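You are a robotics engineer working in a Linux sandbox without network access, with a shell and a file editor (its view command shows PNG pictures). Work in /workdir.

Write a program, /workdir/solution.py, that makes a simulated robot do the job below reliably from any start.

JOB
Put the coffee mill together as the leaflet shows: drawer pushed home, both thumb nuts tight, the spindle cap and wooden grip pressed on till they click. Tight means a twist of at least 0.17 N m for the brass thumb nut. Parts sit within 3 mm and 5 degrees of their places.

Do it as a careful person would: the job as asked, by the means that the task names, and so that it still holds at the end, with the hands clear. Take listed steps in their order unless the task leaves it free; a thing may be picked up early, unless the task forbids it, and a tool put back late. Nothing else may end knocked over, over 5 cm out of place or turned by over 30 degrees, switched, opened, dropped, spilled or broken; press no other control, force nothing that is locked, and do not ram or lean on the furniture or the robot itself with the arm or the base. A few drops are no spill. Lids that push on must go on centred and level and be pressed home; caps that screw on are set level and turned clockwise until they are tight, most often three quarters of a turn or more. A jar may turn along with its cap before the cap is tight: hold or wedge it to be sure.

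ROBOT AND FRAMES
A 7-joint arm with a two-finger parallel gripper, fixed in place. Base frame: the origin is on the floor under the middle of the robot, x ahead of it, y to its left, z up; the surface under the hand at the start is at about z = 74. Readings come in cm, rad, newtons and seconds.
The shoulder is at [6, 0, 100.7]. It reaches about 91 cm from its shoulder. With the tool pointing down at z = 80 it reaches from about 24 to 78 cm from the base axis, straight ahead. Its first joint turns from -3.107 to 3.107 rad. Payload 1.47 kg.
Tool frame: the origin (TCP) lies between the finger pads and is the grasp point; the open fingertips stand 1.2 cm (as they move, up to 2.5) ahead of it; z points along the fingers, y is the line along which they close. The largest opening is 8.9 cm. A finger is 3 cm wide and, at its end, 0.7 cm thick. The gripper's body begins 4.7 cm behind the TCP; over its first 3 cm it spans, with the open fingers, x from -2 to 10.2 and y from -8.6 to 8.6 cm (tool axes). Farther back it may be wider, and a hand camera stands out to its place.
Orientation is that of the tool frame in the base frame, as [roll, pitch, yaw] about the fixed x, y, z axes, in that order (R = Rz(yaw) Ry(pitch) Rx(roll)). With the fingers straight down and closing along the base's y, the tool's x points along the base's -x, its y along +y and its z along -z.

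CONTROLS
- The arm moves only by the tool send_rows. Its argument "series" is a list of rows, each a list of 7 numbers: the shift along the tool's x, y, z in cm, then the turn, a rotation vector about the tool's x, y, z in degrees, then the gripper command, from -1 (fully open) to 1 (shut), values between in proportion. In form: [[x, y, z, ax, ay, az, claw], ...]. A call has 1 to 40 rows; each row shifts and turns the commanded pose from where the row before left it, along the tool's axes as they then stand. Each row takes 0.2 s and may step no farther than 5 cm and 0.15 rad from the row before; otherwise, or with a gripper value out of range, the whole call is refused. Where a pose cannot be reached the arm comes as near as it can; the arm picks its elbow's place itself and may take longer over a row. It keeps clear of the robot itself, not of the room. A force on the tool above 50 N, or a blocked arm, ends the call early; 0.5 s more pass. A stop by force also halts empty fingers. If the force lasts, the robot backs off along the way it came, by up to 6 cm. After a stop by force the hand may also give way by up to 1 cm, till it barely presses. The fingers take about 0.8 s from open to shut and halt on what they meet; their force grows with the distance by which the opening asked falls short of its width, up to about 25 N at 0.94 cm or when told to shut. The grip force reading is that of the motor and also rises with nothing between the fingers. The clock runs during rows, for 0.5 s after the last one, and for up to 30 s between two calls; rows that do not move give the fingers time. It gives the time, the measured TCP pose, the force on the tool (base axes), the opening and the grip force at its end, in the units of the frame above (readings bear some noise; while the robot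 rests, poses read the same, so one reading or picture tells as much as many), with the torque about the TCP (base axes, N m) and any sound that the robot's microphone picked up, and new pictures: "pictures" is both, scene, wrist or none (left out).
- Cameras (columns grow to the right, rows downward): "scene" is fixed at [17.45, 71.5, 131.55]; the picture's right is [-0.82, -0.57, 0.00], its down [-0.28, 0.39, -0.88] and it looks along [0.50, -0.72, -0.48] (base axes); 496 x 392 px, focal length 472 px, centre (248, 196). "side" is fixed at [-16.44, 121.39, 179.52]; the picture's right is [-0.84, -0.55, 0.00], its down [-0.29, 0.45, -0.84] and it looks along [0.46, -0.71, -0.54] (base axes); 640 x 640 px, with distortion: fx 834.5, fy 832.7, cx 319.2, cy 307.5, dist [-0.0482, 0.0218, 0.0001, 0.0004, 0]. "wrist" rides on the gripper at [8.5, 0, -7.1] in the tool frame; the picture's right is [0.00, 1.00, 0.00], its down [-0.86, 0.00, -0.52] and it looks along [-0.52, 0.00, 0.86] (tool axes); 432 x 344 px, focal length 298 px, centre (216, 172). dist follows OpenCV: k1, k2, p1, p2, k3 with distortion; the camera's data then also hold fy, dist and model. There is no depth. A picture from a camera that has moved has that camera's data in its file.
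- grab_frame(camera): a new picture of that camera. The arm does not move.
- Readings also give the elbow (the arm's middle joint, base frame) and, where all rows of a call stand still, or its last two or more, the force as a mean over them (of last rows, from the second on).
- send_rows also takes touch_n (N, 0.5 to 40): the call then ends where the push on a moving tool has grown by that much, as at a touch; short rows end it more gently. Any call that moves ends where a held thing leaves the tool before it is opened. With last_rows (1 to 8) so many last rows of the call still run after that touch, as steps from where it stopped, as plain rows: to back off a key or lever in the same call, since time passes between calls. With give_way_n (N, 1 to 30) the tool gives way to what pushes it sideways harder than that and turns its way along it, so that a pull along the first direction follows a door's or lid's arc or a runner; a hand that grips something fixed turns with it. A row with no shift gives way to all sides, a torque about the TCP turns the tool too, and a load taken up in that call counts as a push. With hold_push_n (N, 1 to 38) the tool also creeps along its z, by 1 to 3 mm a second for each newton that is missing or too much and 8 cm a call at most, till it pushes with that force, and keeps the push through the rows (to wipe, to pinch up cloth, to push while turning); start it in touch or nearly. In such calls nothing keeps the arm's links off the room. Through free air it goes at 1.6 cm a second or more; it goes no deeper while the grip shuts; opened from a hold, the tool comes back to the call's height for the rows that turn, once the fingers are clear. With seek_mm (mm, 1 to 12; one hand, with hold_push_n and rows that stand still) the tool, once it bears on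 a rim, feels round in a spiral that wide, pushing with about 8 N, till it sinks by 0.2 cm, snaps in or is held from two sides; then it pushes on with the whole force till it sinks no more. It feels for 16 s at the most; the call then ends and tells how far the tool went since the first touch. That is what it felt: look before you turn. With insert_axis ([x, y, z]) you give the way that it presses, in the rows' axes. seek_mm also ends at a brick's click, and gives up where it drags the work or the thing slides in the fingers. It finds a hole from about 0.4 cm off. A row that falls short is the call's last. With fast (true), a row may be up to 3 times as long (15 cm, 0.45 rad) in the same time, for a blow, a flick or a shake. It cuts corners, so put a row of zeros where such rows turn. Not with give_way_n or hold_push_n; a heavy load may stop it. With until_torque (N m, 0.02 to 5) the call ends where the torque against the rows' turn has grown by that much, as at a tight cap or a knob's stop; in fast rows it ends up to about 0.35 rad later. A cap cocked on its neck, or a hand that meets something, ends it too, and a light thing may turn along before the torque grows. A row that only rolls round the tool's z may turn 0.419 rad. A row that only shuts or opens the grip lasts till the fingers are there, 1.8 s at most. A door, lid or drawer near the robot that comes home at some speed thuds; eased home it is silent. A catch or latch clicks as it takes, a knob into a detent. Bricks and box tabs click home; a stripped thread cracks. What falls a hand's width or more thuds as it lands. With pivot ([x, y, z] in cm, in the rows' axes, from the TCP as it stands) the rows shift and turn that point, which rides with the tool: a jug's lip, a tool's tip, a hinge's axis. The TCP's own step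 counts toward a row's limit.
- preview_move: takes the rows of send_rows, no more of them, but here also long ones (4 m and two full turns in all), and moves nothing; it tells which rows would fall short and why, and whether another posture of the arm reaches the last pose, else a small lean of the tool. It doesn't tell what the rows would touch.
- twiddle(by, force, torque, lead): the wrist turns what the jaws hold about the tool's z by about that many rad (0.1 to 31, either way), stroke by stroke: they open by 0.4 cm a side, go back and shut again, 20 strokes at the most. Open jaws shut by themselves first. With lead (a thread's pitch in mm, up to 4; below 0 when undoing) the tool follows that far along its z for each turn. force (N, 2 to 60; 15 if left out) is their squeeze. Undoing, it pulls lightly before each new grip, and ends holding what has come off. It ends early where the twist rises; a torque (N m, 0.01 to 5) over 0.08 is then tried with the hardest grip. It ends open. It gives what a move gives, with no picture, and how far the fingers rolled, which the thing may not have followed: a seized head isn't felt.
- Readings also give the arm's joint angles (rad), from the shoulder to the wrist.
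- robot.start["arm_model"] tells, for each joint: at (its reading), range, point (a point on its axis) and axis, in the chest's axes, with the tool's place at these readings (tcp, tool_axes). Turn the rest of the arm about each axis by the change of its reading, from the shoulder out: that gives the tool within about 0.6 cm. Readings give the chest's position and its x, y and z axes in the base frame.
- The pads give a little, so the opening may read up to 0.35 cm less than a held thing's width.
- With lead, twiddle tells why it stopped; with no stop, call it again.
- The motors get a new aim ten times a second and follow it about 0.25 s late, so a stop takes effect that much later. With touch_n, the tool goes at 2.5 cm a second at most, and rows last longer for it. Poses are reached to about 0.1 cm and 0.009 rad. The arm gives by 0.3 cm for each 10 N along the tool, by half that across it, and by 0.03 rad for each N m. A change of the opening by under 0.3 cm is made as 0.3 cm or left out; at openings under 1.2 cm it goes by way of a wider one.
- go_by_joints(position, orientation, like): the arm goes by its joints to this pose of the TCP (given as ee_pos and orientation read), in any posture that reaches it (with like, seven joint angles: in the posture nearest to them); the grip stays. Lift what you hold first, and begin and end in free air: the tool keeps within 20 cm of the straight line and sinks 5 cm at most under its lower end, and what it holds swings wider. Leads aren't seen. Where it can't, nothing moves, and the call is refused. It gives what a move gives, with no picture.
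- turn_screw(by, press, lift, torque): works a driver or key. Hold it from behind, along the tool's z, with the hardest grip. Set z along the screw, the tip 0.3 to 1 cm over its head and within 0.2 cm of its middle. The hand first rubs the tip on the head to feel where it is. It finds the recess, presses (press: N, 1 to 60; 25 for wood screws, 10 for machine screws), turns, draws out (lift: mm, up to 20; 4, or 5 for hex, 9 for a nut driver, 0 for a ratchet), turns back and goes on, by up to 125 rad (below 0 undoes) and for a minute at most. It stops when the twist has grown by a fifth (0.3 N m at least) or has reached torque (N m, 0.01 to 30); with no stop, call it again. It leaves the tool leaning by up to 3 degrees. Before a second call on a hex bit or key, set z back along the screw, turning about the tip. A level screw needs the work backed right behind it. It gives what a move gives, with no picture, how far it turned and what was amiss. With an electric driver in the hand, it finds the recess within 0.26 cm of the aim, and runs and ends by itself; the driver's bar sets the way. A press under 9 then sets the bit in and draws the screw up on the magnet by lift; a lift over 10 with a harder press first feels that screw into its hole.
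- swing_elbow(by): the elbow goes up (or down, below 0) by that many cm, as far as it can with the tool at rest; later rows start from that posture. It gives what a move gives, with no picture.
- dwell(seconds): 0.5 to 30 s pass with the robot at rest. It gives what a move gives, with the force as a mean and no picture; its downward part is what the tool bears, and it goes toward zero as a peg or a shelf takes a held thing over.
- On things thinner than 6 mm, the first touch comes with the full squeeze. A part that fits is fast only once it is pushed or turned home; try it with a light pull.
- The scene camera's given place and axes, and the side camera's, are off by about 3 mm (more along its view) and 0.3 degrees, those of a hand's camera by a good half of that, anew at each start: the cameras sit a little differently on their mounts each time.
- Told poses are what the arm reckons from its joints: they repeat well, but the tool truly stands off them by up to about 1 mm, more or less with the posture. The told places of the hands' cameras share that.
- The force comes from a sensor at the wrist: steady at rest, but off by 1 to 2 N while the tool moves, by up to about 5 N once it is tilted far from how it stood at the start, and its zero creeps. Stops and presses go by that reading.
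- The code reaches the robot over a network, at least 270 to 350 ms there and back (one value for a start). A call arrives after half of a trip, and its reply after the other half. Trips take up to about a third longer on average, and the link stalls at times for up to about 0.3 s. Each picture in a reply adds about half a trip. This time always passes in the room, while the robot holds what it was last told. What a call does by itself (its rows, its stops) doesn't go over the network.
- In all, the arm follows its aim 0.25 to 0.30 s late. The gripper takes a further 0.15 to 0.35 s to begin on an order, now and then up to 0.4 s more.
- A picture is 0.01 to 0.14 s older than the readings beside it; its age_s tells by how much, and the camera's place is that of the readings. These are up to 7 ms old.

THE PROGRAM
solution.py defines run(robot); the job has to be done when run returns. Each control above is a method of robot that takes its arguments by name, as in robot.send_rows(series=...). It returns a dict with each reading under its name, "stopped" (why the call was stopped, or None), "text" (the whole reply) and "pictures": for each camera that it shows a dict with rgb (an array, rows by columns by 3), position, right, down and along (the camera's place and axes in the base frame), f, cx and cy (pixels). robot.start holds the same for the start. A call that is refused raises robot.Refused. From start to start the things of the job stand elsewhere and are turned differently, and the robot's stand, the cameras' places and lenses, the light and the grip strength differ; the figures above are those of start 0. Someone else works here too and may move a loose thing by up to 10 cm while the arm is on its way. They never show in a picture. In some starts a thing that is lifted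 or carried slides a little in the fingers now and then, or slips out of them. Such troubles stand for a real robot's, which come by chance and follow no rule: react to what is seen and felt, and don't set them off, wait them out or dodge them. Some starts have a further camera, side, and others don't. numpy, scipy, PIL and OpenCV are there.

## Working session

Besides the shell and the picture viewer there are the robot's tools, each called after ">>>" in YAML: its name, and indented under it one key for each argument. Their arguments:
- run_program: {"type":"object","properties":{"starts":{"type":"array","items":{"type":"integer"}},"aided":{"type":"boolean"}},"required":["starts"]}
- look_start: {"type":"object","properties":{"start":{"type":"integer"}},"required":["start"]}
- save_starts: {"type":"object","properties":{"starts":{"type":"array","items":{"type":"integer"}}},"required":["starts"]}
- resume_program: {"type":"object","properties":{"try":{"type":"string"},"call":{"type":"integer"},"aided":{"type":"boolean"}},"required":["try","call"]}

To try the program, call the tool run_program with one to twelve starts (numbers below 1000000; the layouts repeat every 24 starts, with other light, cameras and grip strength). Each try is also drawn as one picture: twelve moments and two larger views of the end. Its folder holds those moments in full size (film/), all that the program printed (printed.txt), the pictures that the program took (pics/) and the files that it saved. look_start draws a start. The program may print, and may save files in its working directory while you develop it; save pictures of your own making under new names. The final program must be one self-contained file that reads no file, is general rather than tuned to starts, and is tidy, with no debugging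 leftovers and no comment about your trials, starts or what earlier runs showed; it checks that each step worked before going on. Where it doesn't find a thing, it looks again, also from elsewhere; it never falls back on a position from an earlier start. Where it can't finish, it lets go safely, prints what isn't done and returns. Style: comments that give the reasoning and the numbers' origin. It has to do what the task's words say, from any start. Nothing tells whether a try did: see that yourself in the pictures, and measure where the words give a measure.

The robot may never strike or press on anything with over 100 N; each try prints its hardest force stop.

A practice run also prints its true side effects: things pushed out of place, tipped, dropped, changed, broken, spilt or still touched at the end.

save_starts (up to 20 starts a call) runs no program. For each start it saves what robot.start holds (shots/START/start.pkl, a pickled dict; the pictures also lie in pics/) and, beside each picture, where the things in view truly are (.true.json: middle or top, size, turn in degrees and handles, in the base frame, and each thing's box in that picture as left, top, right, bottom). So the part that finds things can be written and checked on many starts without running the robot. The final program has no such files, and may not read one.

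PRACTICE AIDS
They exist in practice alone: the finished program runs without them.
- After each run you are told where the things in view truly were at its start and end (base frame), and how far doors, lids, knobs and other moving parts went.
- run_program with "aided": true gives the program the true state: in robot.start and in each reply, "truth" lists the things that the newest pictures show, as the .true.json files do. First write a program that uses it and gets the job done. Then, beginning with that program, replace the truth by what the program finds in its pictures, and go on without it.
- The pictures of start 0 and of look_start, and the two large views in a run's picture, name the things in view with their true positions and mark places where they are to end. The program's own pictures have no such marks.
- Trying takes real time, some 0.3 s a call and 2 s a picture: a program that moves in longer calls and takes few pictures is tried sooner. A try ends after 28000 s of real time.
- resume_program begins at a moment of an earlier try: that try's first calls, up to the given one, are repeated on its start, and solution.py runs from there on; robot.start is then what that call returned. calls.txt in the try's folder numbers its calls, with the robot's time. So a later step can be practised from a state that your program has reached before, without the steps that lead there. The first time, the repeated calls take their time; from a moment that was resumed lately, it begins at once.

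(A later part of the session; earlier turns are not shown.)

```bash
cd /workdir; cat src/f_plan.py; cat dev/wrap.py dev/ed.py dev/build.sh dev/lg.sh
```

```text
# ---------------------------------------------------------------- keeping clear

WALL = 98.0                     # the wall behind the table, less a centimetre


@lru_cache(maxsize=64)
def hand_balls(opening):
    """Balls (x, y, z, radius) that fill the hand, in the tool's frame; the sizes are
    the task's, and for the links and the camera's bracket those seen in pictures."""
    tip, half, balls = finger_reach(opening), opening / 2, []
    for side in (1, -1):
        balls += [(x, side * (half + y), tip - 0.1, 0.1) for x in (-1.4, 0, 1.4) for y in (0.1, 0.6)]
        balls += [(x, side * (half + r), tip - back, r) for back, r in ((0.35, 0.35), (1, 0.38), (1.7, 0.42), (2.5, 0.48), (3.3, 0.55))
                  for x in np.linspace(r - 1.5, 1.5 - r, 4)]
        balls += [(x, side * (half + out), tip - back, r) for back, out, r in ((4.6, 1.15, 1.15), (6.1, 1.9, 1.3), (7.7, 2.9, 1.4))
                  for x in (-0.4, 0.4)]
    balls += [(x, y, -5.6, 1.0) for x in (-1.4, 0, 1.4) for y in np.linspace(-4.2, 4.2, 7)]
    balls += [(0, y, -8.3, 2.9) for y in (-2.4, 0, 2.4)] + [(0, 0, z, 4.2) for z in (-13, -18, -23)]
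    balls += [(-4.7, y, -10.2, 2.0) for y in (-1.2, 1.2)] + [(9, 0, -7, 2.1), (6.8, 0, -8.8, 1.6), (4.5, 0, -10.5, 1.6)]
    return np.array(balls)


def posed(poses, balls):
    """Balls carried by each of many poses."""
    centres = balls[:, :3] @ np.swapaxes(poses[..., :3, :3], -1, -2) + poses[..., None, :3, 3]
    return np.concatenate([centres, np.broadcast_to(balls[:, 3:], (*centres.shape[:-1], 1))], -1)


def dots(points):
    return np.c_[points, np.zeros(len(points))]


def forearm_balls(pivots):
    """Balls round the forearm and the wrist, for rows of the joints' pivots."""
    shares = np.linspace(0.2, 1, 5)[:, None]
    centres = pivots[:, None, 3] * (1 - shares) + pivots[:, None, 5] * shares
    return np.concatenate([centres, np.full((*centres.shape[:-1], 1), 6.5)], -1)


def clearance(balls, things, room=True, limit=3.0):
    """The smallest gap, up to a limit, between each row of balls and the things, the table and the wall."""
    flat = balls.reshape(-1, 4)
    centres, radii = flat[:, :3], flat[:, 3]
    gaps = np.full(len(flat), limit)
    if room:
        gaps = np.minimum(gaps, np.minimum(centres[:, 2] - TABLE, WALL - centres[:, 0]) - radii)
    low, high = (centres - radii[:, None]).min(0) - limit, (centres + radii[:, None]).max(0) + limit
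    for thing in things:
        middle, half = thing.middle, np.abs(thing.pose[:3, :3]) @ (thing.shape.bounds[1] - thing.shape.middle)
        if (middle - half > high).any() or (middle + half < low).any():
            continue
        near = np.nonzero(centres[:, 2] - radii < middle[2] + half[2] + limit)[0]
        near = near[(np.abs(centres[near, :2] - middle[:2]) - half[:2]).max(1) < radii[near] + limit]
        for solid in thing.shape.solids if len(near) else ():
            own = carry(solid.back @ inverse(thing.pose), centres[near])
            close = np.maximum(solid.bounds[0] - own, own - solid.bounds[1]).max(1) < radii[near] + gaps[near]
            if close.any():
                gaps[near[close]] = np.minimum(gaps[near[close]], solid.distance(own[close]) - radii[near[close]])
    return gaps.reshape(balls.shape[:-1]).min(-1)


def raised(poses, vector):
    return shift(*vector) @ poses


def backed(poses, distance):
    return poses @ shift(z=-distance)


# ---------------------------------------------------------------- grasps

class Pinch:
    """A line on a part that can lie between the pads, which then close along `across` to `width`."""

    def __init__(self, width, foot, top, across=Y, cost=0.0):
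        self.width, self.across, self.cost = width, unit(across), cost
        self.foot, self.top = (end * Z if np.isscalar(end) else np.array(end, float) for end in (foot, top))


class Grasp:
    """The tool's pose in a part's frame, and the fingers' opening on it and beside it."""

    def __init__(self, tool, width, opening, cost=0.0):
        self.tool, self.width, self.opening, self.cost = tool, width, opening, cost


HOVER = 6.0                     # the fingers come in and go out straight over this distance


def ways_in(tools):
    return np.stack([backed(tools, way) for way in (0, 0.8, 2, 3.6, HOVER)], -3)


@lru_cache(maxsize=None)
def grasps_on(shape, pinches):
    """The ways to lay the pads on a shape's pinches: from all round, more or less deep,
    in the pads' middle or off it.  The more of the line they cover, the surer they hold."""
    grasps, alone = [], [Thing(shape, np.eye(4))]
    for pinch in pinches:
        span, along = length(pinch.top - pinch.foot), unit(pinch.top - pinch.foot)
        line, reach = np.linspace(pinch.foot, pinch.top, 21), finger_reach(pinch.width)
        frame = shift(*line[10])
        frame[:3, :3] = np.transpose([np.cross(along, pinch.across), pinch.across, -along])
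        depths = np.r_[span / 2 - 0.1, np.arange(min(0.35, span / 2) - span / 2, span / 2 + 1.3, 0.2 + span / 10)]
        ways = np.array(list(itertools.product(depths, (0, -0.85, 0.85))) + [(0.3, -1.18), (0.3, 1.18)])
        tools = np.array([frame @ turn(Y, pitch) for pitch in range(-180, 180, 15)])[:, None] @ np.array(
            [shift(aside, 0, depth - reach) for depth, aside in ways])
        x, _, z, _ = np.moveaxis(posed(inverse(tools), dots(line)), -1, 0)
        inside = np.minimum(1.45 - np.abs(x), np.minimum(reach - z, z - reach + 3.8))
        covered, deepest = span * np.mean(inside > 0.02, -1), inside.max(-1)
        costs = (pinch.cost + 3 * (1 - np.minimum(covered / min(span, 2.6), 1))
                 + 2 * np.maximum(0, 1 - deepest) + np.interp(np.abs(ways[:, 1]), (0, 0.85, 1.18), (0, 0.4, 4)))
        # Seen end-on, a part hides the pin that it has to find, and its own lean doesn't show.
        slant = angle_between(tools[..., :3, :3] @ (-8.5, 0, 7.1 + reach), Z)
        costs += 4 * np.maximum(0, 1 - np.minimum(slant, 180 - slant) / 35)
        holds = (covered > min(0.45, 0.6 * span)) & (deepest > 0.28)
        for room, cramped in ((1.5, 0), (0.8, 1.5)):
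            gaps = clearance(posed(ways_in(tools[holds]), hand_balls(pinch.width + room)), alone, False, 0.3).min(1)
            grasps += [Grasp(tool, pinch.width, pinch.width + room, cost + cramped)
                       for tool, cost, gap in zip(tools[holds], costs[holds], gaps) if gap > 0.22]
    return grasps


class Planner:
    """Chooses how the hand takes and sets down a part, and its way between poses, among known things."""

    def __init__(self, arm, things):
        self.arm, self.things = arm, things

    def awkwardness(self, tools):
        """A cost for hand poses: leaning is bad, and so is a wrist turned far from its middle.  The arm's
        kinematics keep the point 25 cm behind the TCP between 21 and 72 cm from the shoulder."""
        lean = angle_between(tools[..., :3, 2], -Z)
        outward = (tools[..., :3, 3] - self.arm.shoulder) * [1, 1, 0]
        level = (tools[..., :3, 0] + tools[..., :3, 2] * tools[..., 2:3, 0]) * [1, 1, 0]
        stretch = length(tools[..., :3, 3] - 25 * tools[..., :3, 2] - self.arm.shoulder)
        return np.where((lean < 95) & (stretch > 21) & (stretch < 72),
                        (lean / 22) ** 2 + (angle_between(level, outward) / 130) ** 2, np.inf)

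    def crowding(self, poses, opening):
        """A cost for the smallest gap round the hand along each row of poses."""
        gaps = clearance(posed(poses, hand_balls(opening)), self.things, limit=1.5).min(1)
        return np.where(gaps > 0.06, 0.35 / np.maximum(gaps, 0.06) - 0.35 / 1.5, np.inf)

    def stretching(self, poses):
        """A cost for the arm's posture along each row of poses."""
        joints, reached = self.arm.solve(poses)
        reached &= clearance(forearm_balls(self.arm.forward(joints)[1]), self.things, limit=1.1) > 1
        joints = joints.reshape(len(poses), -1, 7)
        # Straight rows would flip the wrist where its middle joint passes through zero.
        smooth = (np.ptp(joints, axis=1).max(1) < 1.0) & (np.abs(joints[..., 5]).min(1) > 0.22)
        cost = np.maximum(0, 0.9 - joints[..., 3].min(1)) + np.maximum(0, np.abs(joints[..., 6]).max(1) - 2.7)
        return np.where(reached.reshape(len(poses), -1).all(1) & smooth, 6 * cost, np.inf)

    def cheapest(self, grasp, tools, costs, way, most=np.inf):
        """Of some places where the fingers could take or leave a part, the best: its cost and its number.
        The open hand comes or goes along its axis, and the closed one along `way`."""
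        numbers = np.nonzero(costs < most)[0]
        if len(numbers):
            numbers = numbers[np.argsort(rough := costs[numbers] + self.crowding(tools[numbers, None], grasp.opening))]
            numbers = numbers[:min(6, np.sum(rough < most))]
        if not len(numbers):
            return np.inf, None
        coming = ways_in(tools[numbers])
        going = np.stack([raised(tools[numbers], share * way) for share in (0, 0.15, 0.4, 0.7, 1)], 1)
        costs = costs[numbers] + np.maximum(self.crowding(coming, grasp.opening), self.crowding(going, grasp.width))
        left = costs < most
        if left.any():
            costs[left] += self.stretching(np.stack([coming[left, 0], coming[left, -1], going[left, -1]], 1))
        return costs.min(), numbers[costs.argmin()]

    def carrying(self, part, lift, goals, extra, entry, best=24.0):
        """The cheapest grasp that takes a part and brings it to one of the goals: the grasp, the part's
        pose as the grasp takes it, and the goal.  None if all cost more than leaning by 60 degrees."""
        starts, grasps = part.alike(part.pose), grasps_on(part.shape, part.pinches)

        def leaning(poses, grasp):
            tools = poses @ grasp.tool
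            corner = tools[:, 2, 3] + finger_reach(grasp.width) * tools[:, 2, 2] - 1.5 * np.abs(tools[:, 2, 0])
            return np.where(corner > TABLE + 0.05, self.awkwardness(tools), np.inf)

        takes = np.array([leaning(starts, grasp) for grasp in grasps])
        grasps, takes = list(itertools.compress(grasps, able := takes.min(1) < best)), takes[able]
        puts = np.reshape([1.5 * leaning(goals, grasp) + extra for grasp in grasps], (-1, len(goals)))
        bounds = [grasp.cost for grasp in grasps] + takes.min(1) + puts.min(1)
        choice = None
        for number in np.argsort(bounds):
            grasp, most = grasps[number], best - 0.15 - 0.02 * best     # a small gain isn't worth the search
            if bounds[number] >= most:
                break
            put, goal = self.cheapest(grasp, goals @ grasp.tool, puts[number], entry, most - grasp.cost - takes[number].min())
            take, start = self.cheapest(grasp, starts @ grasp.tool, takes[number], lift, most - grasp.cost - put)
            if grasp.cost + take + put < best:
                best, choice = grasp.cost + take + put, (grasp, starts[start], goals[goal])
        self.cost = best  #D
        return choice

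    def gaps_along(self, joints, balls):
        tools, pivots, _ = self.arm.forward(joints)
        return tools, np.minimum(clearance(posed(tools, balls), self.things), clearance(forearm_balls(pivots), self.things))

    def route(self, goal, balls):
        """Joint angles to go through to a pose, straight in the joints from one to the next:
        directly, or over poses above the start and the end.  None if there is no such way."""
        heights = (3, 7, 12, 18, 25)
        ends = []
        for pose, joints in ((self.arm.pose, self.arm.joints), (goal, self.arm.solve(goal)[0][0])):
            inward = unit((self.arm.shoulder - pose[:3, 3]) * [1, 1, 0])
            solved, reached = self.arm.solve([raised(pose, height * (Z + pull * inward)) for height in heights for pull in (0, 0.5, 1.2)])
            ends.append([(0, joints)] + [(height + 2, options[able.argmax()]) for height, options, able
                                         in zip(heights, solved.reshape(-1, 3, 7), reached.reshape(-1, 3)) if able.any()])
        rims, rim_gaps = self.gaps_along([end[0][1] for end in ends], balls)

        @lru_cache(maxsize=None)
        def along(*pair):
            a, b = (ends[side][number][1] for side, number in pair)
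            return self.gaps_along(np.linspace(a, b, 2 + int(np.abs(b - a) @ (45, 45, 20, 35, 15, 20, 7))), balls)

        def free(care, *pair):
            # The arm cuts corners, so a way keeps 2 cm clear, except right above an end that is itself tighter.
            tools, gaps = along(*pair)
            need = np.min([min(gap, 0.7 * care * gap) - 0.05 + 0.3 * care * length(tools[:, :2, 3] - rim[:2, 3])
                           for rim, gap in zip(rims, rim_gaps)], 0)
            return (gaps > np.minimum(need, 2.0 * care)).all()

        def ladder(care, side, top):
            """Straight in the joints is bowed in the room, so a way up may have to call at lower poses."""
            for rung in range(top):
                if free(care, (side, rung), (side, top)) and (below := ladder(care, side, rung)):
                    return below + [ends[side][top][1]]
            return [] if top else [ends[side][0][1]]

        pairs = sorted(itertools.product(*(range(len(end)) for end in ends)),
                       key=lambda pair: ends[0][pair[0]][0] + ends[1][pair[1]][0])
        for care, (i, j) in itertools.product((1, 0.3), pairs):
            if (up := ladder(care, 0, i)) and (down := ladder(care, 1, j)) and free(care, (0, i), (1, j)):
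                return up[1:] + down[::-1]
        return None


# ======== dev wrapper
import pickle, time, traceback, os, sys
np.set_printoptions(precision=2, suppress=True, linewidth=200, legacy="1.25")
_log = None; _state = dict(t=0, n=0, pic=0, truth=[], job=None)
_NAMES = {'mill': 'coffee mill', 'burr': 'ring burr', 'spindle': 'mill spindle', 'spring': 'coil spring', 'collar': 'spring collar', 'hopper': 'bean hopper', 'pillar': 'brass pillar', 'lid': 'hopper lid', 'bridge': 'iron bridge', 'bush': 'bearing bush', 'wheel': 'setting wheel', 'washer': 'fibre washer', 'crank': 'crank handle', 'drawer': 'mill drawer', 'nut': 'brass thumb nut', 'cap': 'spindle cap', 'grip': 'wooden grip'}
def LOG(*a):
    if _log: print(f"{_state['t']:6.1f} #{_state['n']}", *a, file=_log)
def _draw(view, things, others, held):
    k = 2; im = cv2.resize((255 * (view.rgb[..., ::-1] / 255.) ** .7).astype(np.uint8), None, fx=k, fy=k, interpolation=cv2.INTER_CUBIC)
    for i, t in enumerate(things):
        if t.pose is None: continue
        n = view.outline(t, [x for x in others if x is not t], held and i == 0)
        pts, _, miss, _ = view.match(t, n, 2)
        for p, m in zip(view.project(pts)[0], miss): cv2.circle(im, tuple(np.int32(((p + .5) * k - .5) * 8)), 7, (0, 255, 0) if abs(m) < 1 else (0, 0, 255), -1, 16, 3)
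    return im
def SHOW(name, views, things, others, held=False):
    if not _log: return
    os.makedirs('show', exist_ok=True)
    cv2.imwrite(f"show/{_state['n']:04d}_{name}.jpg", np.hstack([_draw(v, things, others, held) for v in views[:3]]), [cv2.IMWRITE_JPEG_QUALITY, 85])
    _save(f"show/{_state['n']:04d}_{name}.pkl", views=[v.number for v in views], things=[t.pose for t in things])
    for t in things:
        true = [x for x in _state['truth'] if x['name'] == _NAMES.get(getattr(t, 'name', name.split('_')[-1] if t.shape is not MILL else 'mill'))]
        if true and t.pose is not None and t.shape is not MILL:
            x = min(true, key=lambda x: length(x['centre'] - t.middle))
            LOG('      true', x['name'], x['centre'], 'tilt', x['tilt'], 'yaw', x['yaw'], 'mine-true', t.middle - x['centre'], 'tilt', round(tilt_of(t.pose), 1))
def _save(path, **more):
    j = _state['job']
    pickle.dump(dict(n=_state['n'], error=j.lens.error, mount=j.lens.mount, tint=j.lens.table_tint, boards=[b.pose for b in j.boards], mill=j.mill.pose, others=[(None if o.shape is LEAFLET else o.shape.solids[0].loops[0], o.pose) for o in j.others],
        parts=[(p.pose, p.seat, p.last) for p in j.parts], held=j.held and j.parts.index(j.held), hold=j.hold, grasp=j.grasp and vars(j.grasp), claw=j.arm.claw, aim=j.arm.aim, model=_state['model'], **more), open(path, 'wb'))
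def _load(j, d):
    j.lens.error, j.lens.mount, j.lens.table_tint = d['error'], d['mount'], d['tint']
    j.boards = [Thing(s, p) for s, p in zip((LEFT_BOARD, RIGHT_BOARD), d['boards'])]; j.mill.pose = d['mill']
    j.others = [Thing(LEAFLET if o is None else Shape(Solid(o, (0, 4))), p) for o, p in d['others']]
    for p, v in zip(j.parts, d['parts']): p.pose, p.seat, p.last = v
    j.held = None if d['held'] is None else j.parts[d['held']]; j.hold = d['hold']; j.grasp = d['grasp'] and Grasp(**d['grasp']); j.arm.claw, j.arm.aim = d['claw'], d['aim']
def CHECKPOINT(job, steps):
    LOG('=====', steps[0].name, 'cpu', round(time.process_time())); _save(f'step{len(STEPS) - len(steps):02d}.pkl', step=len(STEPS) - len(steps))
class _Robot:
    def __init__(s, robot): s.r, s.start, s.Refused = robot, dict(robot.start), robot.Refused
    def __getattr__(s, name):
        def call(**k):
            _state['n'] += 1
            try: o = getattr(s.r, name)(**k)
            except s.Refused as e: _state['n'] -= 1; LOG('REFUSED', name, e); raise
            _state['t'] = o.get('t', _state['t'])
            if name == 'grab_frame': _state['truth'] = o.get('truth', [])
            odd = [l for l in o['text'].split('\n') if not l.startswith(('stopped', 't:', 'ee_', 'orient', 'contact', 'moment', 'opening', 'gripper_f', 'joint', 'elbow', 'chest', 'mean force', 'stops so far'))]
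            if name != 'grab_frame' and (odd or o['stopped'] and 'as much as was asked' not in o['stopped']): LOG('   !', name, (o['stopped'] or '')[:90], odd, 'open', o['opening'])
            return o
        return call
_look = Scout.look
def _looking(self):
    v = _look(self); v.number = _state['n']; os.makedirs('views', exist_ok=True)
    pickle.dump(dict(png=cv2.imencode('.png', v.rgb)[1], told=v.told, f=v.focal, centre=v.centre, opening=v.opening, truth=_state['truth']), open(f'views/{v.number:04d}.pkl', 'wb')); return v
Scout.look = _looking
_init = Scout.__init__
def _initing(self, robot): _state['job'] = self; _init(self, robot)
Scout.__init__ = _initing
_run = run
def run(robot):
    global _log
    _log = open('log.txt', 'w', buffering=1); robot = _Robot(robot)
    try:
        if 'arm_model' not in robot.start:
            d = pickle.load(open(open('/workdir/dev/resume.txt').read().strip(), 'rb')); robot.start.update(d['model']); _state['n'] = d['n']; _state['model'] = d['model']
            robot.start['pictures'] = dict(wrist=dict(position=[0, 0, 0], right=X, down=Y, along=Z))
            job = Job(robot); _load(job, d); steps = STEPS[d['step']:]
            try:
                while steps: CHECKPOINT(job, steps); job.do(steps[0]); steps.pop(0)
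                job.aim_crank()
            except Trouble as t: print('Stopped', t)
            job.withdraw()
        else:
            _state['model'] = {k: robot.start[k] for k in ('arm_model', 'chest position', 'chest axes')}
            _run(robot)
    except Exception:
        LOG(traceback.format_exc()); print('CRASH', traceback.format_exc()[-600:])
    LOG('END cpu', round(time.process_time()))
def sub(f,a,b):
    f='/workdir/src/'+[n for n in __import__('os').listdir('/workdir/src') if n.startswith(f+'_')][0]
    s=open(f).read(); assert s.count(a)==1,(f,a[:80],s.count(a)); open(f,'w').write(s.replace(a,b))
def between(f,a,z,b):
    "replace from the start of a up to (not including) z"
    f='/workdir/src/'+[n for n in __import__('os').listdir('/workdir/src') if n.startswith(f+'_')][0]
    s=open(f).read(); assert s.count(a)==1,(f,a[:80],s.count(a)); i=s.index(a); k=s.index(z,i+1) if z else len(s); open(f,'w').write(s[:i]+b+s[k:])
#!/bin/bash
# build.sh [dev|final] -> solution.py ; always also dev/sol.py (with the dev wrapper)
cd /workdir; cat src/[a-z]_*.py dev/wrap.py > dev/sol.py
if [ "$1" = dev ]; then cp dev/sol.py solution.py; elif [ "$1" = final ]; then cat src/[a-z]_*.py | grep -v '#D$' > solution.py; fi
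python -m py_compile dev/sol.py solution.py; python -m pyflakes dev/sol.py 2>/dev/null
#!/bin/bash
# lg.sh run from to : thinned log between two ===== markers
f=$(ls -d /workdir/runs/*$1 | tail -1)/log.txt
awk -v a="===== $2" -v b="===== $3" 'index($0,a){p=1} p&&index($0,b)&&!index($0,a){exit} p' $f | grep -v " route \|glide\| mill 0\.[5-9]" | cut -c1-${4:-190}
```

```bash
cd /workdir; cat src/d_view.py
```

```text
# ---------------------------------------------------------------- pictures

class Thing:
    """A shape at a pose; the pose is None while nobody knows where it is."""

    def __init__(self, shape, pose=None):
        self.shape, self.pose = shape, pose

    @property
    def middle(self):
        return carry(self.pose, self.shape.middle)

    def distance(self, points):
        return self.shape.distance(carry(inverse(self.pose), points))


def told_camera(picture):
    pose = shift(*picture["position"])
    pose[:3, :3] = Rotation.from_matrix(
        np.transpose([picture["right"], picture["down"], picture["along"]])).as_matrix()
    return pose


class Lens:
    """Where the wrist camera is told to sit on the hand, by how much it is off,
    and how it renders the table's colour."""

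    def __init__(self, picture, tool):
        self.mount = inverse(tool) @ told_camera(picture)
        self.error = np.eye(4)
        self.table_tint = np.zeros(3)


class View:
    """One picture of the wrist camera, with its sharp edges."""

    BINS = 8                    # edge directions that the coarse search tells apart
    TWIST = 2.5                 # an edge that is 23 degrees askew counts as 2 px away

    def __init__(self, picture, lens, opening):
        self.rgb, self.lens, self.opening = picture["rgb"], lens, opening
        self.told = told_camera(picture)
        self.focal = picture["f"]
        self.centre = np.array([picture["cx"], picture["cy"]]) - 0.5
        self.size = np.array(self.rgb.shape[1::-1])
        self.tool = self.told @ inverse(lens.mount)

    @property
    def camera(self):
        return self.told @ self.lens.error

    def project(self, points):
        """Pixels of points, and their depths."""
        camera = self.camera
        local = (points - camera[:3, 3]) @ camera[:3, :3]
        depth = np.maximum(local[..., 2], 1e-3)
        return self.centre + self.focal * local[..., :2] / depth[..., None], depth

    def across(self, points, directions):
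        """For bits of edge: the unit normal in the picture, and by how many
        pixels they move along it for a shift by 1 cm along x, y and z."""
        camera = self.camera
        sight = points - camera[:3, 3]
        plane = np.cross(sight, directions)
        local = plane @ camera[:3, :2]
        scale = np.maximum(length(local), 1e-9)[..., None]
        return local / scale, plane / scale * self.focal / (sight @ camera[:3, 2])[..., None]

    def framed(self, pixels):
        return ((pixels > 3) & (pixels < self.size - 4)).all(-1)

    @cached_property
    def open_area(self):
        """The pixels that the fingers leave free, less the picture's rim."""
        mask = np.pad(np.ones(self.size[::-1] - 2, np.uint8), 1)
        for finger in fingers(round(self.opening, 1), 0.15).solids:
            corners = np.array([(*c, z) for c in finger.loops[0] for z in finger.heights])
            pixels = self.project(carry(self.tool @ finger.at, corners))[0]
            cv2.fillConvexPoly(mask, cv2.convexHull(np.int32(np.clip(pixels, -9000, 9000))), 0)
        return mask.astype(bool)

    def area_beside(self, things):
        """The open pixels that are well clear of these things."""
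        free = self.open_area.astype(np.uint8)
        for thing in things:
            pixels, depth = self.project(carry(thing.pose, thing.shape.skin))
            if depth.max() > 5:
                hull = cv2.convexHull(np.int32(pixels[depth > 5]))
                cv2.polylines(cv2.fillConvexPoly(free, hull, 0), [hull], True, 0, 4)
        return free.astype(bool)

    def pick(self, image, pixels):
        u, v = np.moveaxis(np.clip(pixels + 0.5, 0, self.size - 1).astype(int), -1, 0)
        return image[v, u]

    def shows(self, points):
        pixels = self.project(points)[0]
        return self.framed(pixels) & self.pick(self.open_area, pixels)

    def on_level(self, pixels, z):
        """The points at a height that pixels show."""
        camera = self.camera
        rays = np.c_[(pixels - self.centre) / self.focal, np.ones(len(pixels))] @ camera[:3, :3].T
        return camera[:3, 3] + rays * (z - camera[2, 3]) / np.minimum(rays[:, 2:], -0.05)

    def tint(self, pixels):
        """Colours as the logarithms of red to green, of blue to green and of the
        brightness, less those of the table: the camera's cast and gain drop out."""
        red, green, blue = np.moveaxis(np.log(self.pick(self.rgb, pixels) + 8.0), -1, 0)
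        return np.stack([red - green, blue - green, (red + green + blue) / 3], -1) - self.lens.table_tint

    @cached_property
    def edges(self):
        """Sharp edges to a fraction of a pixel, with their unit normals.  Shadows
        and the table's grain are soft, so they fail the test for a narrow peak."""
        smooth = cv2.GaussianBlur(self.rgb.astype(np.float32), (0, 0), 0.7)
        dx, dy = (cv2.Scharr(smooth, -1, *order, scale=1 / 32) for order in ((1, 0), (0, 1)))
        xx, xy, yy = ((a * b).mean(2) for a, b in ((dx, dx), (dx, dy), (dy, dy)))
        angle = np.arctan2(2 * xy, xx - yy) / 2
        strength = np.sqrt((xx + yy + np.hypot(xx - yy, 2 * xy)) / 2)
        v, u = np.nonzero(strength > max(2.0, 2.5 * np.median(strength)))
        pixels, peak = np.c_[u, v], strength[v, u]
        normals = np.c_[np.cos(angle[v, u]), np.sin(angle[v, u])]
        far_back, back, front, far_front = (ndimage.map_coordinates(
            strength, (pixels + step * normals).T[::-1], order=1, mode="nearest") for step in (-2.5, -1, 1, 2.5))
        keep = (peak >= back) & (peak > front) & (np.minimum(far_back, far_front) < 0.55 * peak)
        offset = (back - front)[keep] / (2 * (back + front - 2 * peak)[keep])
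        return pixels[keep] + offset[:, None] * normals[keep], normals[keep]

    def keyed(self, pixels, normals):
        """Pixels with two more coordinates for the edge's direction, whichever side is dark."""
        x, y = normals.T
        return np.c_[pixels, self.TWIST * (x * x - y * y), self.TWIST * 2 * x * y]

    @cached_property
    def tree(self):
        return cKDTree(self.keyed(*self.edges))

    def bin_of(self, normals):
        return np.arctan2(normals[..., 1], normals[..., 0]) / np.pi * self.BINS

    @cached_property
    def gaps(self):
        """For each direction, the distance to the next such edge in quarter pixels."""
        pixels, normals = self.edges
        maps = np.ones((self.BINS, *self.size[::-1]), np.uint8)
        for number, plane in enumerate(maps):
            u, v = np.clip(pixels + 0.5, 0, self.size - 1).astype(int)[
                np.abs(wrap(self.bin_of(normals) - number, self.BINS)) < 0.9].T
            plane[v, u] = 0
            plane[:] = np.minimum(4 * cv2.distanceTransform(plane, cv2.DIST_L2, 3), 255)
        return maps

    def outline(self, thing, others=(), held=False):
        """The numbers of a thing's bits of edge that should show in this picture."""
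        bits = thing.shape.edges[0]
        numbers = np.nonzero(facing(thing.shape, carry(inverse(thing.pose), self.camera[:3, 3])))[0]
        points = carry(thing.pose, bits[numbers, 0])
        if held:                # it lies between the fingers, not behind them
            others = [*others, Thing(fingers(round(self.opening, 1)), self.tool)]
        numbers = numbers[self.framed(self.project(points)[0]) if held else self.shows(points)]
        points = carry(thing.pose, bits[numbers, 0] + 0.04 * (bits[numbers, 2] + bits[numbers, 3]))
        return numbers[~hidden(points, self.camera[:3, 3], [thing, *others])]

    def sweep(self, shape, pose, offsets, held=False):
        """A quick and rough score for a shape at a pose, shifted by each of many offsets."""
        camera = self.camera
        bits = shape.edges[0][facing(shape, carry(inverse(pose), camera[:3, 3]))]
        bits = bits[::len(bits) // 80 + 1]
        points = carry(pose, bits[:, 0])
        bins = np.round(self.bin_of(self.across(points, bits[:, 1] @ pose[:3, :3].T)[0])).astype(int) % self.BINS
        local = np.float32(camera[:3, :3].T @ (points - camera[:3, 3]).T)[:, :, None] + np.float32(
            camera[:3, :3].T @ offsets.T)[:, None]
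        scale = np.float32(self.focal) / np.maximum(local[2], 1e-3)
        u, v = (np.clip(local[k] * scale + np.float32(self.centre[k] + 0.5), 0, self.size[k] - 1).astype(int)
                for k in (0, 1))
        gaps = self.gaps[bins[:, None], v, u] / (4 * scale)
        shown = self.open_area[v, u] | held & (v > 0) & (v < self.size[1] - 1)
        return np.where(shown, 1 / (1 + (gaps / 0.18) ** 2), 0.25).mean(0)     # an edge 1.8 mm off counts half

    def match(self, thing, numbers, reach):
        """Pair bits of a thing's edge with the picture's edges.  Gives their places,
        their motion as in `across`, the pixels by which they miss, and their length in pixels."""
        bits = thing.shape.edges[0][numbers]
        points, directions = carry(thing.pose, bits[:, 0]), bits[:, 1] @ thing.pose[:3, :3].T
        pixels = self.project(points)[0]
        normals, motion = self.across(points, directions)
        _, found = self.tree.query(self.keyed(pixels, normals), distance_upper_bound=np.hypot(reach, 2.2))
        lost = found == self.tree.n
        miss = np.sum((self.edges[0][np.where(lost, 0, found)] - pixels) * normals, 1)
        span = length(self.project(points + thing.shape.spacing * directions)[0] - pixels)
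        return points, motion, np.where(lost, 99.0, miss), span


def hidden(points, eye, things):
    """Which points lie behind one of the things."""
    behind = np.zeros(len(points), bool)
    if not len(points):
        return behind
    middle = points.mean(0)
    spread, sight = length(points - middle).max(), eye - middle

    def in_line(centre, radius):
        along = np.clip((centre - middle) @ sight / (sight @ sight), 0, 1)
        return length(middle + along * sight - centre) < radius + spread * (1 - along) + 0.5

    for thing in things:
        if in_line(thing.middle, thing.shape.radius):
            back = inverse(thing.pose)
            for solid in thing.shape.solids:
                if in_line(carry(thing.pose, solid.middle), solid.radius):
                    behind |= solid.blocks(carry(back, points), carry(back, eye))
    return behind


def facing(shape, eye):
    """Which bits of edge show toward an eye: creases with a face turned to it
    (both faces, in a hollow), and the outlines of round faces."""
    bits, sharp, hollow = shape.edges
    first, second = (np.einsum("nk,...nk->...n", bits[:, face], eye[..., None, :] - bits[:, 0]) > 0 for face in (2, 3))
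    return np.where(sharp, first | second, (first != second) & ~hollow)


def weights(miss, span, reach):
    """Tukey's weights; each 4 px of edge count as one reading that is good to half a pixel."""
    return np.clip(1 - (miss / reach) ** 2, 0, 1) ** 2 * span


LOOSE = (3, 3, 3, 60, 60, 60)   # how far a pose may be off: cm along x, y, z and degrees round them
STANDING = (3, 3, 0.001, 0.001, 0.001, 60)


def fit(thing, views, others=(), doubt=LOOSE, axes=np.eye(4), reaches=(5, 3, 2, 1.5), held=False, pivot=None):
    """Move a thing till its edges lie on those in the pictures, and give its
    score.  `doubt` tells how far its present pose may be off, along `axes`."""
    frame = np.kron(np.eye(2), axes[:3, :3])
    prior = frame @ np.diag(np.r_[doubt[:3], np.radians(doubt[3:])] ** -2.0) @ frame.T
    pivot = thing.shape.middle if pivot is None else pivot
    gone = np.zeros(6)
    for number, reach in enumerate(reaches):
        if number % 2 == 0:
            shown = [view.outline(thing, others, held) for view in views]
        for _ in range(3):
            about = carry(thing.pose, pivot)
            matrix, pull = prior.copy(), -prior @ gone
            for view, numbers in zip(views, shown):
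                points, motion, miss, span = view.match(thing, numbers, reach)
                slope = np.c_[motion, np.cross(points - about, motion)]
                weighted = slope.T * weights(miss, span, reach) / max(1, reach / 1.5) ** 2
                matrix += weighted @ slope
                pull += weighted @ miss
            step = np.linalg.solve(matrix, pull)
            thing.pose = nudge(step, about) @ thing.pose
            gone += step
    return score(thing, views, others, held)


def evidence(thing, views, others=(), held=False):
    """How many pixels of a thing's visible edges the pictures show within about a pixel,
    and how many there are.  Little visible edge proves little: 10 px more count as missed."""
    found, total = 0.0, 10.0
    for view in views:
        _, _, miss, span = view.match(thing, view.outline(thing, others, held), 2.5)
        found += np.sum(span * np.exp(-(miss / 1.2) ** 2))
        total += span.sum()
    return found, total


def score(thing, views, others=(), held=False):
    return np.divide(*evidence(thing, views, others, held))


def calibrate(lens, views, things, others=()):
    """Find how the camera sits on its mount, together with the poses of large
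    things that stand flat on the table and show from many sides.  The task puts
    the mount's error at about 2 mm and 0.2 degrees."""
    doubt = np.r_[[0.2] * 3, np.radians([0.2] * 3), np.tile([3, 3, 0.001, 1e-5, 1e-5, 1], len(things))]
    gone = np.zeros(len(doubt))
    gone[:6] = np.r_[lens.error[:3, 3], rotation_vector(lens.error)]
    shown = [(view, number, view.outline(thing, [t for t in others if t is not thing]))
             for view in views for number, thing in enumerate(things)]
    for reach in (6, 5, 4, 3, 3, 2, 2, 1.5, 1.5):
        matrix, pull = np.diag(doubt ** -2.0), -gone / doubt ** 2
        for view, number, numbers in shown:
            points, motion, miss, span = view.match(things[number], numbers, reach)
            camera = view.camera
            slope = np.zeros((len(points), len(doubt)))
            slope[:, :6] = -np.c_[motion @ camera[:3, :3], np.cross(points - camera[:3, 3], motion) @ camera[:3, :3]]
            slope[:, 6 + 6 * number:12 + 6 * number] = np.c_[motion, np.cross(points - things[number].middle, motion)]
            # The edges of one picture share the arm's error, so together they count for less.
            weighted = slope.T * weights(miss, span, reach) / 20
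            matrix += weighted @ slope
            pull += weighted @ miss
        step = np.linalg.solve(matrix, pull)
        gone += step
        lens.error = lens.error @ nudge(step[:6])
        for thing, own in zip(things, step[6:].reshape(-1, 6)):
            thing.pose = nudge(own, thing.middle) @ thing.pose
```

```bash
cd /workdir; cat src/c_shapes.py
```

```text
# ---------------------------------------------------------------- solid models

def box(x0, x1, y0, y1):
    return np.array([[x0, y0], [x1, y0], [x1, y1], [x0, y1]], float)


def arc(radius, x=0.0, y=0.0, start=0.0, end=352.5, count=48):
    angles = np.radians(np.linspace(start, end, count))
    return np.c_[x + radius * np.cos(angles), y + radius * np.sin(angles)]


def tube(inner, outer, top, foot=0.0):
    return box(inner, outer, foot, top)


def around(loop, spacing):
    """Walk round an anticlockwise loop.  Gives its corners with the outward
    normals before and after them, and evenly spread points with their normal."""
    sides = np.roll(loop, -1, 0) - loop
    normals = unit(sides[:, ::-1] * [1, -1])
    ends = np.cumsum(length(sides))
    count = max(12, int(ends[-1] / spacing))
    along = (np.arange(count) + 0.5) * ends[-1] / count
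    side = np.searchsorted(ends, along)
    points = loop[side] + sides[side] - unit(sides[side]) * (ends[side] - along)[:, None]
    return (loop, np.roll(normals, 1, 0), normals), (points, normals[side])


class Solid:
    """A flat outline with holes, either drawn along z between two heights or,
    without heights, turned round z.  Loops run anticlockwise.  A dark solid
    takes up room but shows no edges."""

    def __init__(self, outline, heights=None, holes=(), at=np.eye(4), dark=False):
        self.loops = [np.array(outline, float)] + [hole[::-1] for hole in holes]
        self.heights, self.at, self.back, self.dark = heights, at, inverse(at), dark
        low, high = self.loops[0].min(0), self.loops[0].max(0)
        if heights:
            self.bounds = np.array([[*low, heights[0]], [*high, heights[1]]])
        else:
            self.bounds = np.array([[-high[0], -high[0], low[1]], [high[0], high[0], high[1]]])
        self.middle = carry(at, self.bounds.mean(0))
        self.radius = length(self.bounds[1] - self.bounds[0]) / 2
        self.cell = max(0.02, (high - low).max() / 400)
        self.corner = low - 1.5
        self.cells = np.ceil((high - low + 3) / self.cell).astype(int)

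    @cached_property
    def table(self):
        """The signed distance to the outline on a fine grid."""
        mask = np.zeros(self.cells[::-1], np.uint8)
        drawn = [[loop for loop in self.loops]] + ([] if self.heights else [[self.loops[0] * [-1, 1]]])
        for loops in drawn:     # a turned outline is mirrored, so that its axis is no surface
            cv2.fillPoly(mask, [np.int32((loop - self.corner) / self.cell * 16) for loop in loops], 1, shift=4)
        outside, inside = (cv2.distanceTransform(m, cv2.DIST_L2, 0) for m in (1 - mask, mask))
        return np.where(mask, 1 - inside, outside) * np.float32(self.cell)

    def distance(self, points):
        """Signed distance of points that are given in the solid's own frame."""
        x, y, z = points[..., 0], points[..., 1], points[..., 2]
        u, v = (x, y) if self.heights else (np.hypot(x, y), z)
        u, v = (u - self.corner[0]) / self.cell, (v - self.corner[1]) / self.cell
        i, j = np.clip(u, 0, self.cells[0] - 1), np.clip(v, 0, self.cells[1] - 1)
        flat = self.table[(j + 0.5).astype(int), (i + 0.5).astype(int)] + np.hypot(u - i, v - j) * self.cell
        if not self.heights:
            return flat
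        beyond = np.maximum(self.heights[0] - z, z - self.heights[1])
        return np.where((flat > 0) & (beyond > 0), np.hypot(flat, beyond), np.maximum(flat, beyond))

    def blocks(self, points, eye):
        """Which lines from points to an eye pass through the solid."""
        points, eye = carry(self.back, points), carry(self.back, eye)
        rays = unit(eye - points) + 1e-9
        cuts = (self.bounds[:, None] - points) / rays
        enter = np.maximum(cuts.min(0).max(1), 0.2)
        leave = np.minimum(cuts.max(0).min(1), length(eye - points))
        hit = leave > enter
        if hit.any():
            enter, inside = enter[hit, None], (leave - enter)[hit, None]
            along = enter + inside * np.linspace(0.03, 0.97, int(np.clip(inside.max() / 0.2, 4, 32)))
            hit[hit] = self.distance(points[hit, None] + along[..., None] * rays[hit, None]).min(1) < -0.015
        return hit

    def edges(self, spacing):
        """Bits of edge: place, direction and the normals of the two faces that
        meet there.  Round faces count as many narrow flat ones."""
        bits = []

        def add(*vectors):
            bits.append(np.stack(np.broadcast_arrays(*vectors), -2).reshape(-1, 4, 3))

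        def level(flat, z):
            return np.c_[flat, np.full(len(flat), z)]

        def spun(flat, angles):
            r, z = np.moveaxis(np.atleast_2d(flat)[:, None], -1, 0)
            return np.stack(np.broadcast_arrays(r * np.cos(angles), r * np.sin(angles), z), -1)

        for loop in self.loops:
            (corners, before, after), (points, normals) = around(loop, spacing)
            if self.heights:
                for z, face in zip(self.heights, (-Z, Z)):
                    add(level(points, z), np.cross(Z, level(normals, 0)), level(normals, 0), face)
                for z in np.arange(self.heights[0] + spacing / 2, self.heights[1], spacing):
                    add(level(corners, z), Z, level(before, 0), level(after, 0))
                continue
            for corner, a, b in zip(corners, before, after):
                if corner[0] > 0:
                    angles = np.linspace(0, 2 * np.pi, max(12, int(6.3 * corner[0] / spacing)), False)
                    add(spun(corner, angles), spun([1, 0], angles + np.pi / 2), spun(a, angles), spun(b, angles))
            keep = (points[:, 0] > 0.01) & (np.abs(normals[:, 0]) > 0.05)
            points, normals, angles = points[keep], normals[keep], np.radians(np.arange(0, 360, 10))
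            add(spun(points, angles), spun(normals[:, ::-1] * [-1, 1], angles),
                spun(normals, angles - np.radians(5)), spun(normals, angles + np.radians(5)))
        bits = np.concatenate(bits) @ self.at[:3, :3].T
        bits[:, 0] += self.at[:3, 3]
        return bits


class Shape:
    """Solids that move as one."""

    def __init__(self, *solids):
        self.solids = solids
        corners = np.concatenate([carry(s.at, list(itertools.product(*s.bounds.T))) for s in solids])
        self.bounds = np.array([corners.min(0), corners.max(0)])
        self.middle = self.bounds.mean(0)
        self.size = (self.bounds[1] - self.bounds[0]).max() / 2
        self.radius = length(corners - self.middle).max()
        self.spacing = float(np.clip(self.size / 16, 0.14, 0.4))

    def distance(self, points):
        return np.min([s.distance(carry(s.back, points)) for s in self.solids], 0)

    @cached_property
    def edges(self):
        """The bits of edge that lie on the surface, and which of them are creases.
        A ring of points round a crease is far from half buried."""
        bits = np.concatenate([solid.edges(self.spacing) for solid in self.solids if not solid.dark])
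        ring = arc(0.12, start=11.25, end=348.75, count=16)
        buried = (self.distance(bits[:, None, 0] + ring[:, :1] * bits[:, None, 2] + ring[:, 1:] * np.cross(
            bits[:, 1], bits[:, 2])[:, None]) < 0).mean(1)
        sharp = angle_between(bits[:, 2], bits[:, 3]) > 35
        keep = (buried < 0.85) & ~(sharp & (np.abs(buried - 0.5) < 0.05))
        bevelled = sharp & (buried < 0.45)      # a bevel of 0.5 mm moves the edge that shows inward
        bits[bevelled, 0] -= 0.02 * (bits[bevelled, 2] + bits[bevelled, 3])
        return bits[keep], sharp[keep], buried[keep] > 0.55

    @cached_property
    def skin(self):
        """Points spread over the surface, one to each cell of a grid."""
        points = self.edges[0][:, 0]
        return points[np.unique(np.round(points / (3 * self.spacing)), axis=0, return_index=True)[1]]

    @cached_property
    def core(self):
        """Points inside: whichever way it is seen, their pixels show this shape."""
        points = np.random.default_rng(0).uniform(*self.bounds, (4000, 3))
        return points[self.distance(points) < -0.04][:120]


def lathe(*outline):
    return Shape(Solid(outline))


@lru_cache(maxsize=32)
def fingers(opening, grow=0.0):
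    """Both fingers as the wrist camera sees them, made larger by `grow`."""
    tip = finger_reach(opening) + grow
    outline = np.array([[-grow, tip], [-grow, tip - 9], [3.0 + grow, tip - 9],
                        [1.2 + grow, tip - 4.3], [0.7 + grow, tip]]) + [opening / 2, 0]
    upright = turn(Z, 90) @ turn(X, 90)
    return Shape(*(Solid(outline, (-1.4 - grow, 1.4 + grow), at=turn(Z, side) @ upright) for side in (0, 180)))


def post(x, y, radius, top, foot=0.0, dark=False):
    return Solid(tube(0, radius, top, foot), at=shift(x, y), dark=dark)


# The models' sizes were measured in close pictures and between the fingers.  A
# part's frame has its origin under its axis, z up as it sits in the mill.  The
# mill's x points to the right as seen from its front, and its y to the back.
STUD = 6.8                      # the studs stand this far to either side of the spindle
BOLT = [(0, 9), (0.3, 9), (0.3, 14.2), (0.35, 14.3), (0.35, 15.7), (0.2, 15.9), (0, 15.9)]
MILL = Shape(
    Solid(box(-8.8, 8.8, -8.25, 7.75), (0, 1.15)),
    Solid([(-7.8, -6.5), (-4.8, -6.5), (-4.8, 5.3), (4.8, 5.3), (4.8, -6.5), (7.8, -6.5),
           (7.8, 6.5), (-7.8, 6.5)], (1.15, 5.4)),
    Solid(box(-7.8, 7.8, -6.5, 6.5), (5.4, 9.0), holes=[arc(2.6)]),
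    Solid(tube(2.3, 4.3, 9.3, 9.0)),
    Solid([(1.7, 5.5), (2.9, 5.5), (2.9, 9.1), (2.3, 9.1), (2.3, 7.8), (1.7, 7.8)], dark=True),
    Solid(tube(0.52, 0.82, 7.6, 6.0)),
    Solid(BOLT, at=shift(STUD)), Solid(BOLT, at=shift(-STUD)))
DRAWER = Shape(
    Solid(box(-4.62, 4.62, 0, 11.3), (0, 0.4)),
    Solid([(-4.62, 0), (-4.14, 0), (-4.14, 10.82), (4.14, 10.82), (4.14, 0), (4.62, 0),
           (4.62, 11.3), (-4.62, 11.3)], (0.4, 4.0)),
    Solid(box(-5.4, 5.4, -1, 0), (0.05, 4.8)),
    Solid([(0, 0), (0.5, 0), (0.5, 1.2), (1.0, 1.2), (1.0, 2.0), (0.6, 2.2), (0, 2.2)],
          at=shift(0, -1, 2.4) @ turn(X, 90)))
BURR = lathe(*tube(1.52, 2.1, 2.6))
SPINDLE = Shape(
    Solid([(0, 0), (0.4, 0), (0.4, 1.45), (1.0, 1.45), (1.3, 1.8), (0.9, 4.35), (0.4, 4.35), (0.4, 10.4),
           (0.3, 10.4), (0.3, 13.15), (0.2, 13.3), (0, 13.3)]),
    Solid(arc(0.4, start=30, end=330, count=6), (10.4, 12.0)))
SPINDLE_END = lathe((0, 9), (0.38, 9), (0.38, 12), (0.3, 12), (0.3, 13.15), (0.2, 13.3), (0, 13.3))
SPRING = lathe(*tube(0.54, 0.82, 1.95))
COLLAR = lathe(*tube(0.46, 1.1, 0.8))
PILLAR = lathe(*tube(0.37, 0.8, 4.7))
HOPPER = lathe((2.15, 0), (2.65, 0), (2.65, 1.1), (3.4, 1.35), (4.15, 1.8), (4.8, 2.4), (5.28, 3.2), (5.57, 4.22),
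               (5.22, 4.22), (4.85, 3.2), (4.4, 2.5), (3.8, 1.9), (3.1, 1.45), (2.15, 1.12))
BRIDGE = Shape(Solid(box(-8, 8, -1.1, 1.1), (0, 0.8), holes=[arc(0.73), arc(0.38, STUD), arc(0.38, -STUD)]))
BUSH = lathe((0.42, 0), (0.65, 0), (0.65, 0.8), (1.2, 0.8), (1.2, 1.5), (0.42, 1.5))
NUT = lathe((0.33, 0), (0.7, 0), (0.7, 0.4), (1.22, 0.4), (1.22, 1.4), (0.33, 1.4))
KNOB = 3.35                     # from the middle of a lid's round edge to its knob
LID = Shape(
    Solid(arc(5.55, 0, 0, 12.3, 167.7, 24), (0.35, 0.72)),
    Solid(arc(5.1, 0, 0, 15, 165, 24), (0, 0.35)),
    Solid([(0, 0.7), (0.72, 0.7), (0.72, 2.0), (0.45, 2.27), (0, 2.27)], at=shift(0, KNOB)))
WHEEL = lathe(*tube(0.5, 2.0, 0.8))
WASHER = lathe(*tube(0.5, 1.4, 0.4))
THROW = 8.5                     # from the crank's hub to its pin
CRANK_END = Shape(Solid([(0, 0), (0.8, 0), (0.8, 1.3), (0.32, 1.3), (0.32, 3.05), (0.2, 3.2), (0, 3.2)], at=shift(THROW)))
CRANK = Shape(Solid(tube(0.38, 1.2, 1.36)), Solid(box(1.0, THROW - 0.5, -0.57, 0.57), (0.55, 1.2)), *CRANK_END.solids)
CAP = lathe((0.33, 0), (0.9, 0), (0.9, 1.2), (0.68, 1.5), (0.36, 1.73), (0, 1.8), (0, 1.2), (0.33, 1.2))
GRIP = lathe((0.36, 0), (0.95, 0), (0.95, 1.55), (1.38, 2.2), (1.42, 2.8), (1.38, 3.4), (1.0, 3.9), (0.6, 4.0),
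             (0, 4.0), (0, 2.4), (0.36, 2.4))

# The parts are laid out on two green boards; the left one has pegs, pedestals
# and two rails.  Green on green shows no edges to speak of.
BOARD = 0.8
SLAB = Solid(np.concatenate([arc(0.8, x * 14.7, y * 12.7, a, a + 90, 5) for x, y, a in
                             ((1, 1, 0), (-1, 1, 90), (-1, -1, 180), (1, -1, 270))]), (0, BOARD))
LEFT_BOARD = Shape(
    SLAB, Solid(tube(0.45, 0.95, 2.2), at=shift(6, -10.5), dark=True),
    post(-0.5, -6.5, 0.7, 1.4, dark=True), post(-7, -8, 1.0, 1.4, dark=True),
    *(post(x, y, 0.32, 1.9, dark=True) for x, y in ((-0.5, 10.5), (-0.5, 5), (-0.5, -1), (-6.5, -1), (-0.5, -6.5), (-7, -8))),
    *(Solid(box(-14.6, -10.4, y - 0.4, y + 0.4), (0, 1.6), dark=True) for y in (-3.5, 3.5)))
RIGHT_BOARD = Shape(SLAB, post(-11.5, 9, 0.8, 1.5, dark=True), post(-11.5, 9, 0.32, 1.85, dark=True))
# The leaflet is an A3 sheet that leans back at 60 degrees on a stand behind the right board.
LEAFLET = Shape(Solid([(-0.2, 0), (18.5, 0), (15.6, 27.2)], (-21.2, 21.2), at=turn(X, 90)))
```

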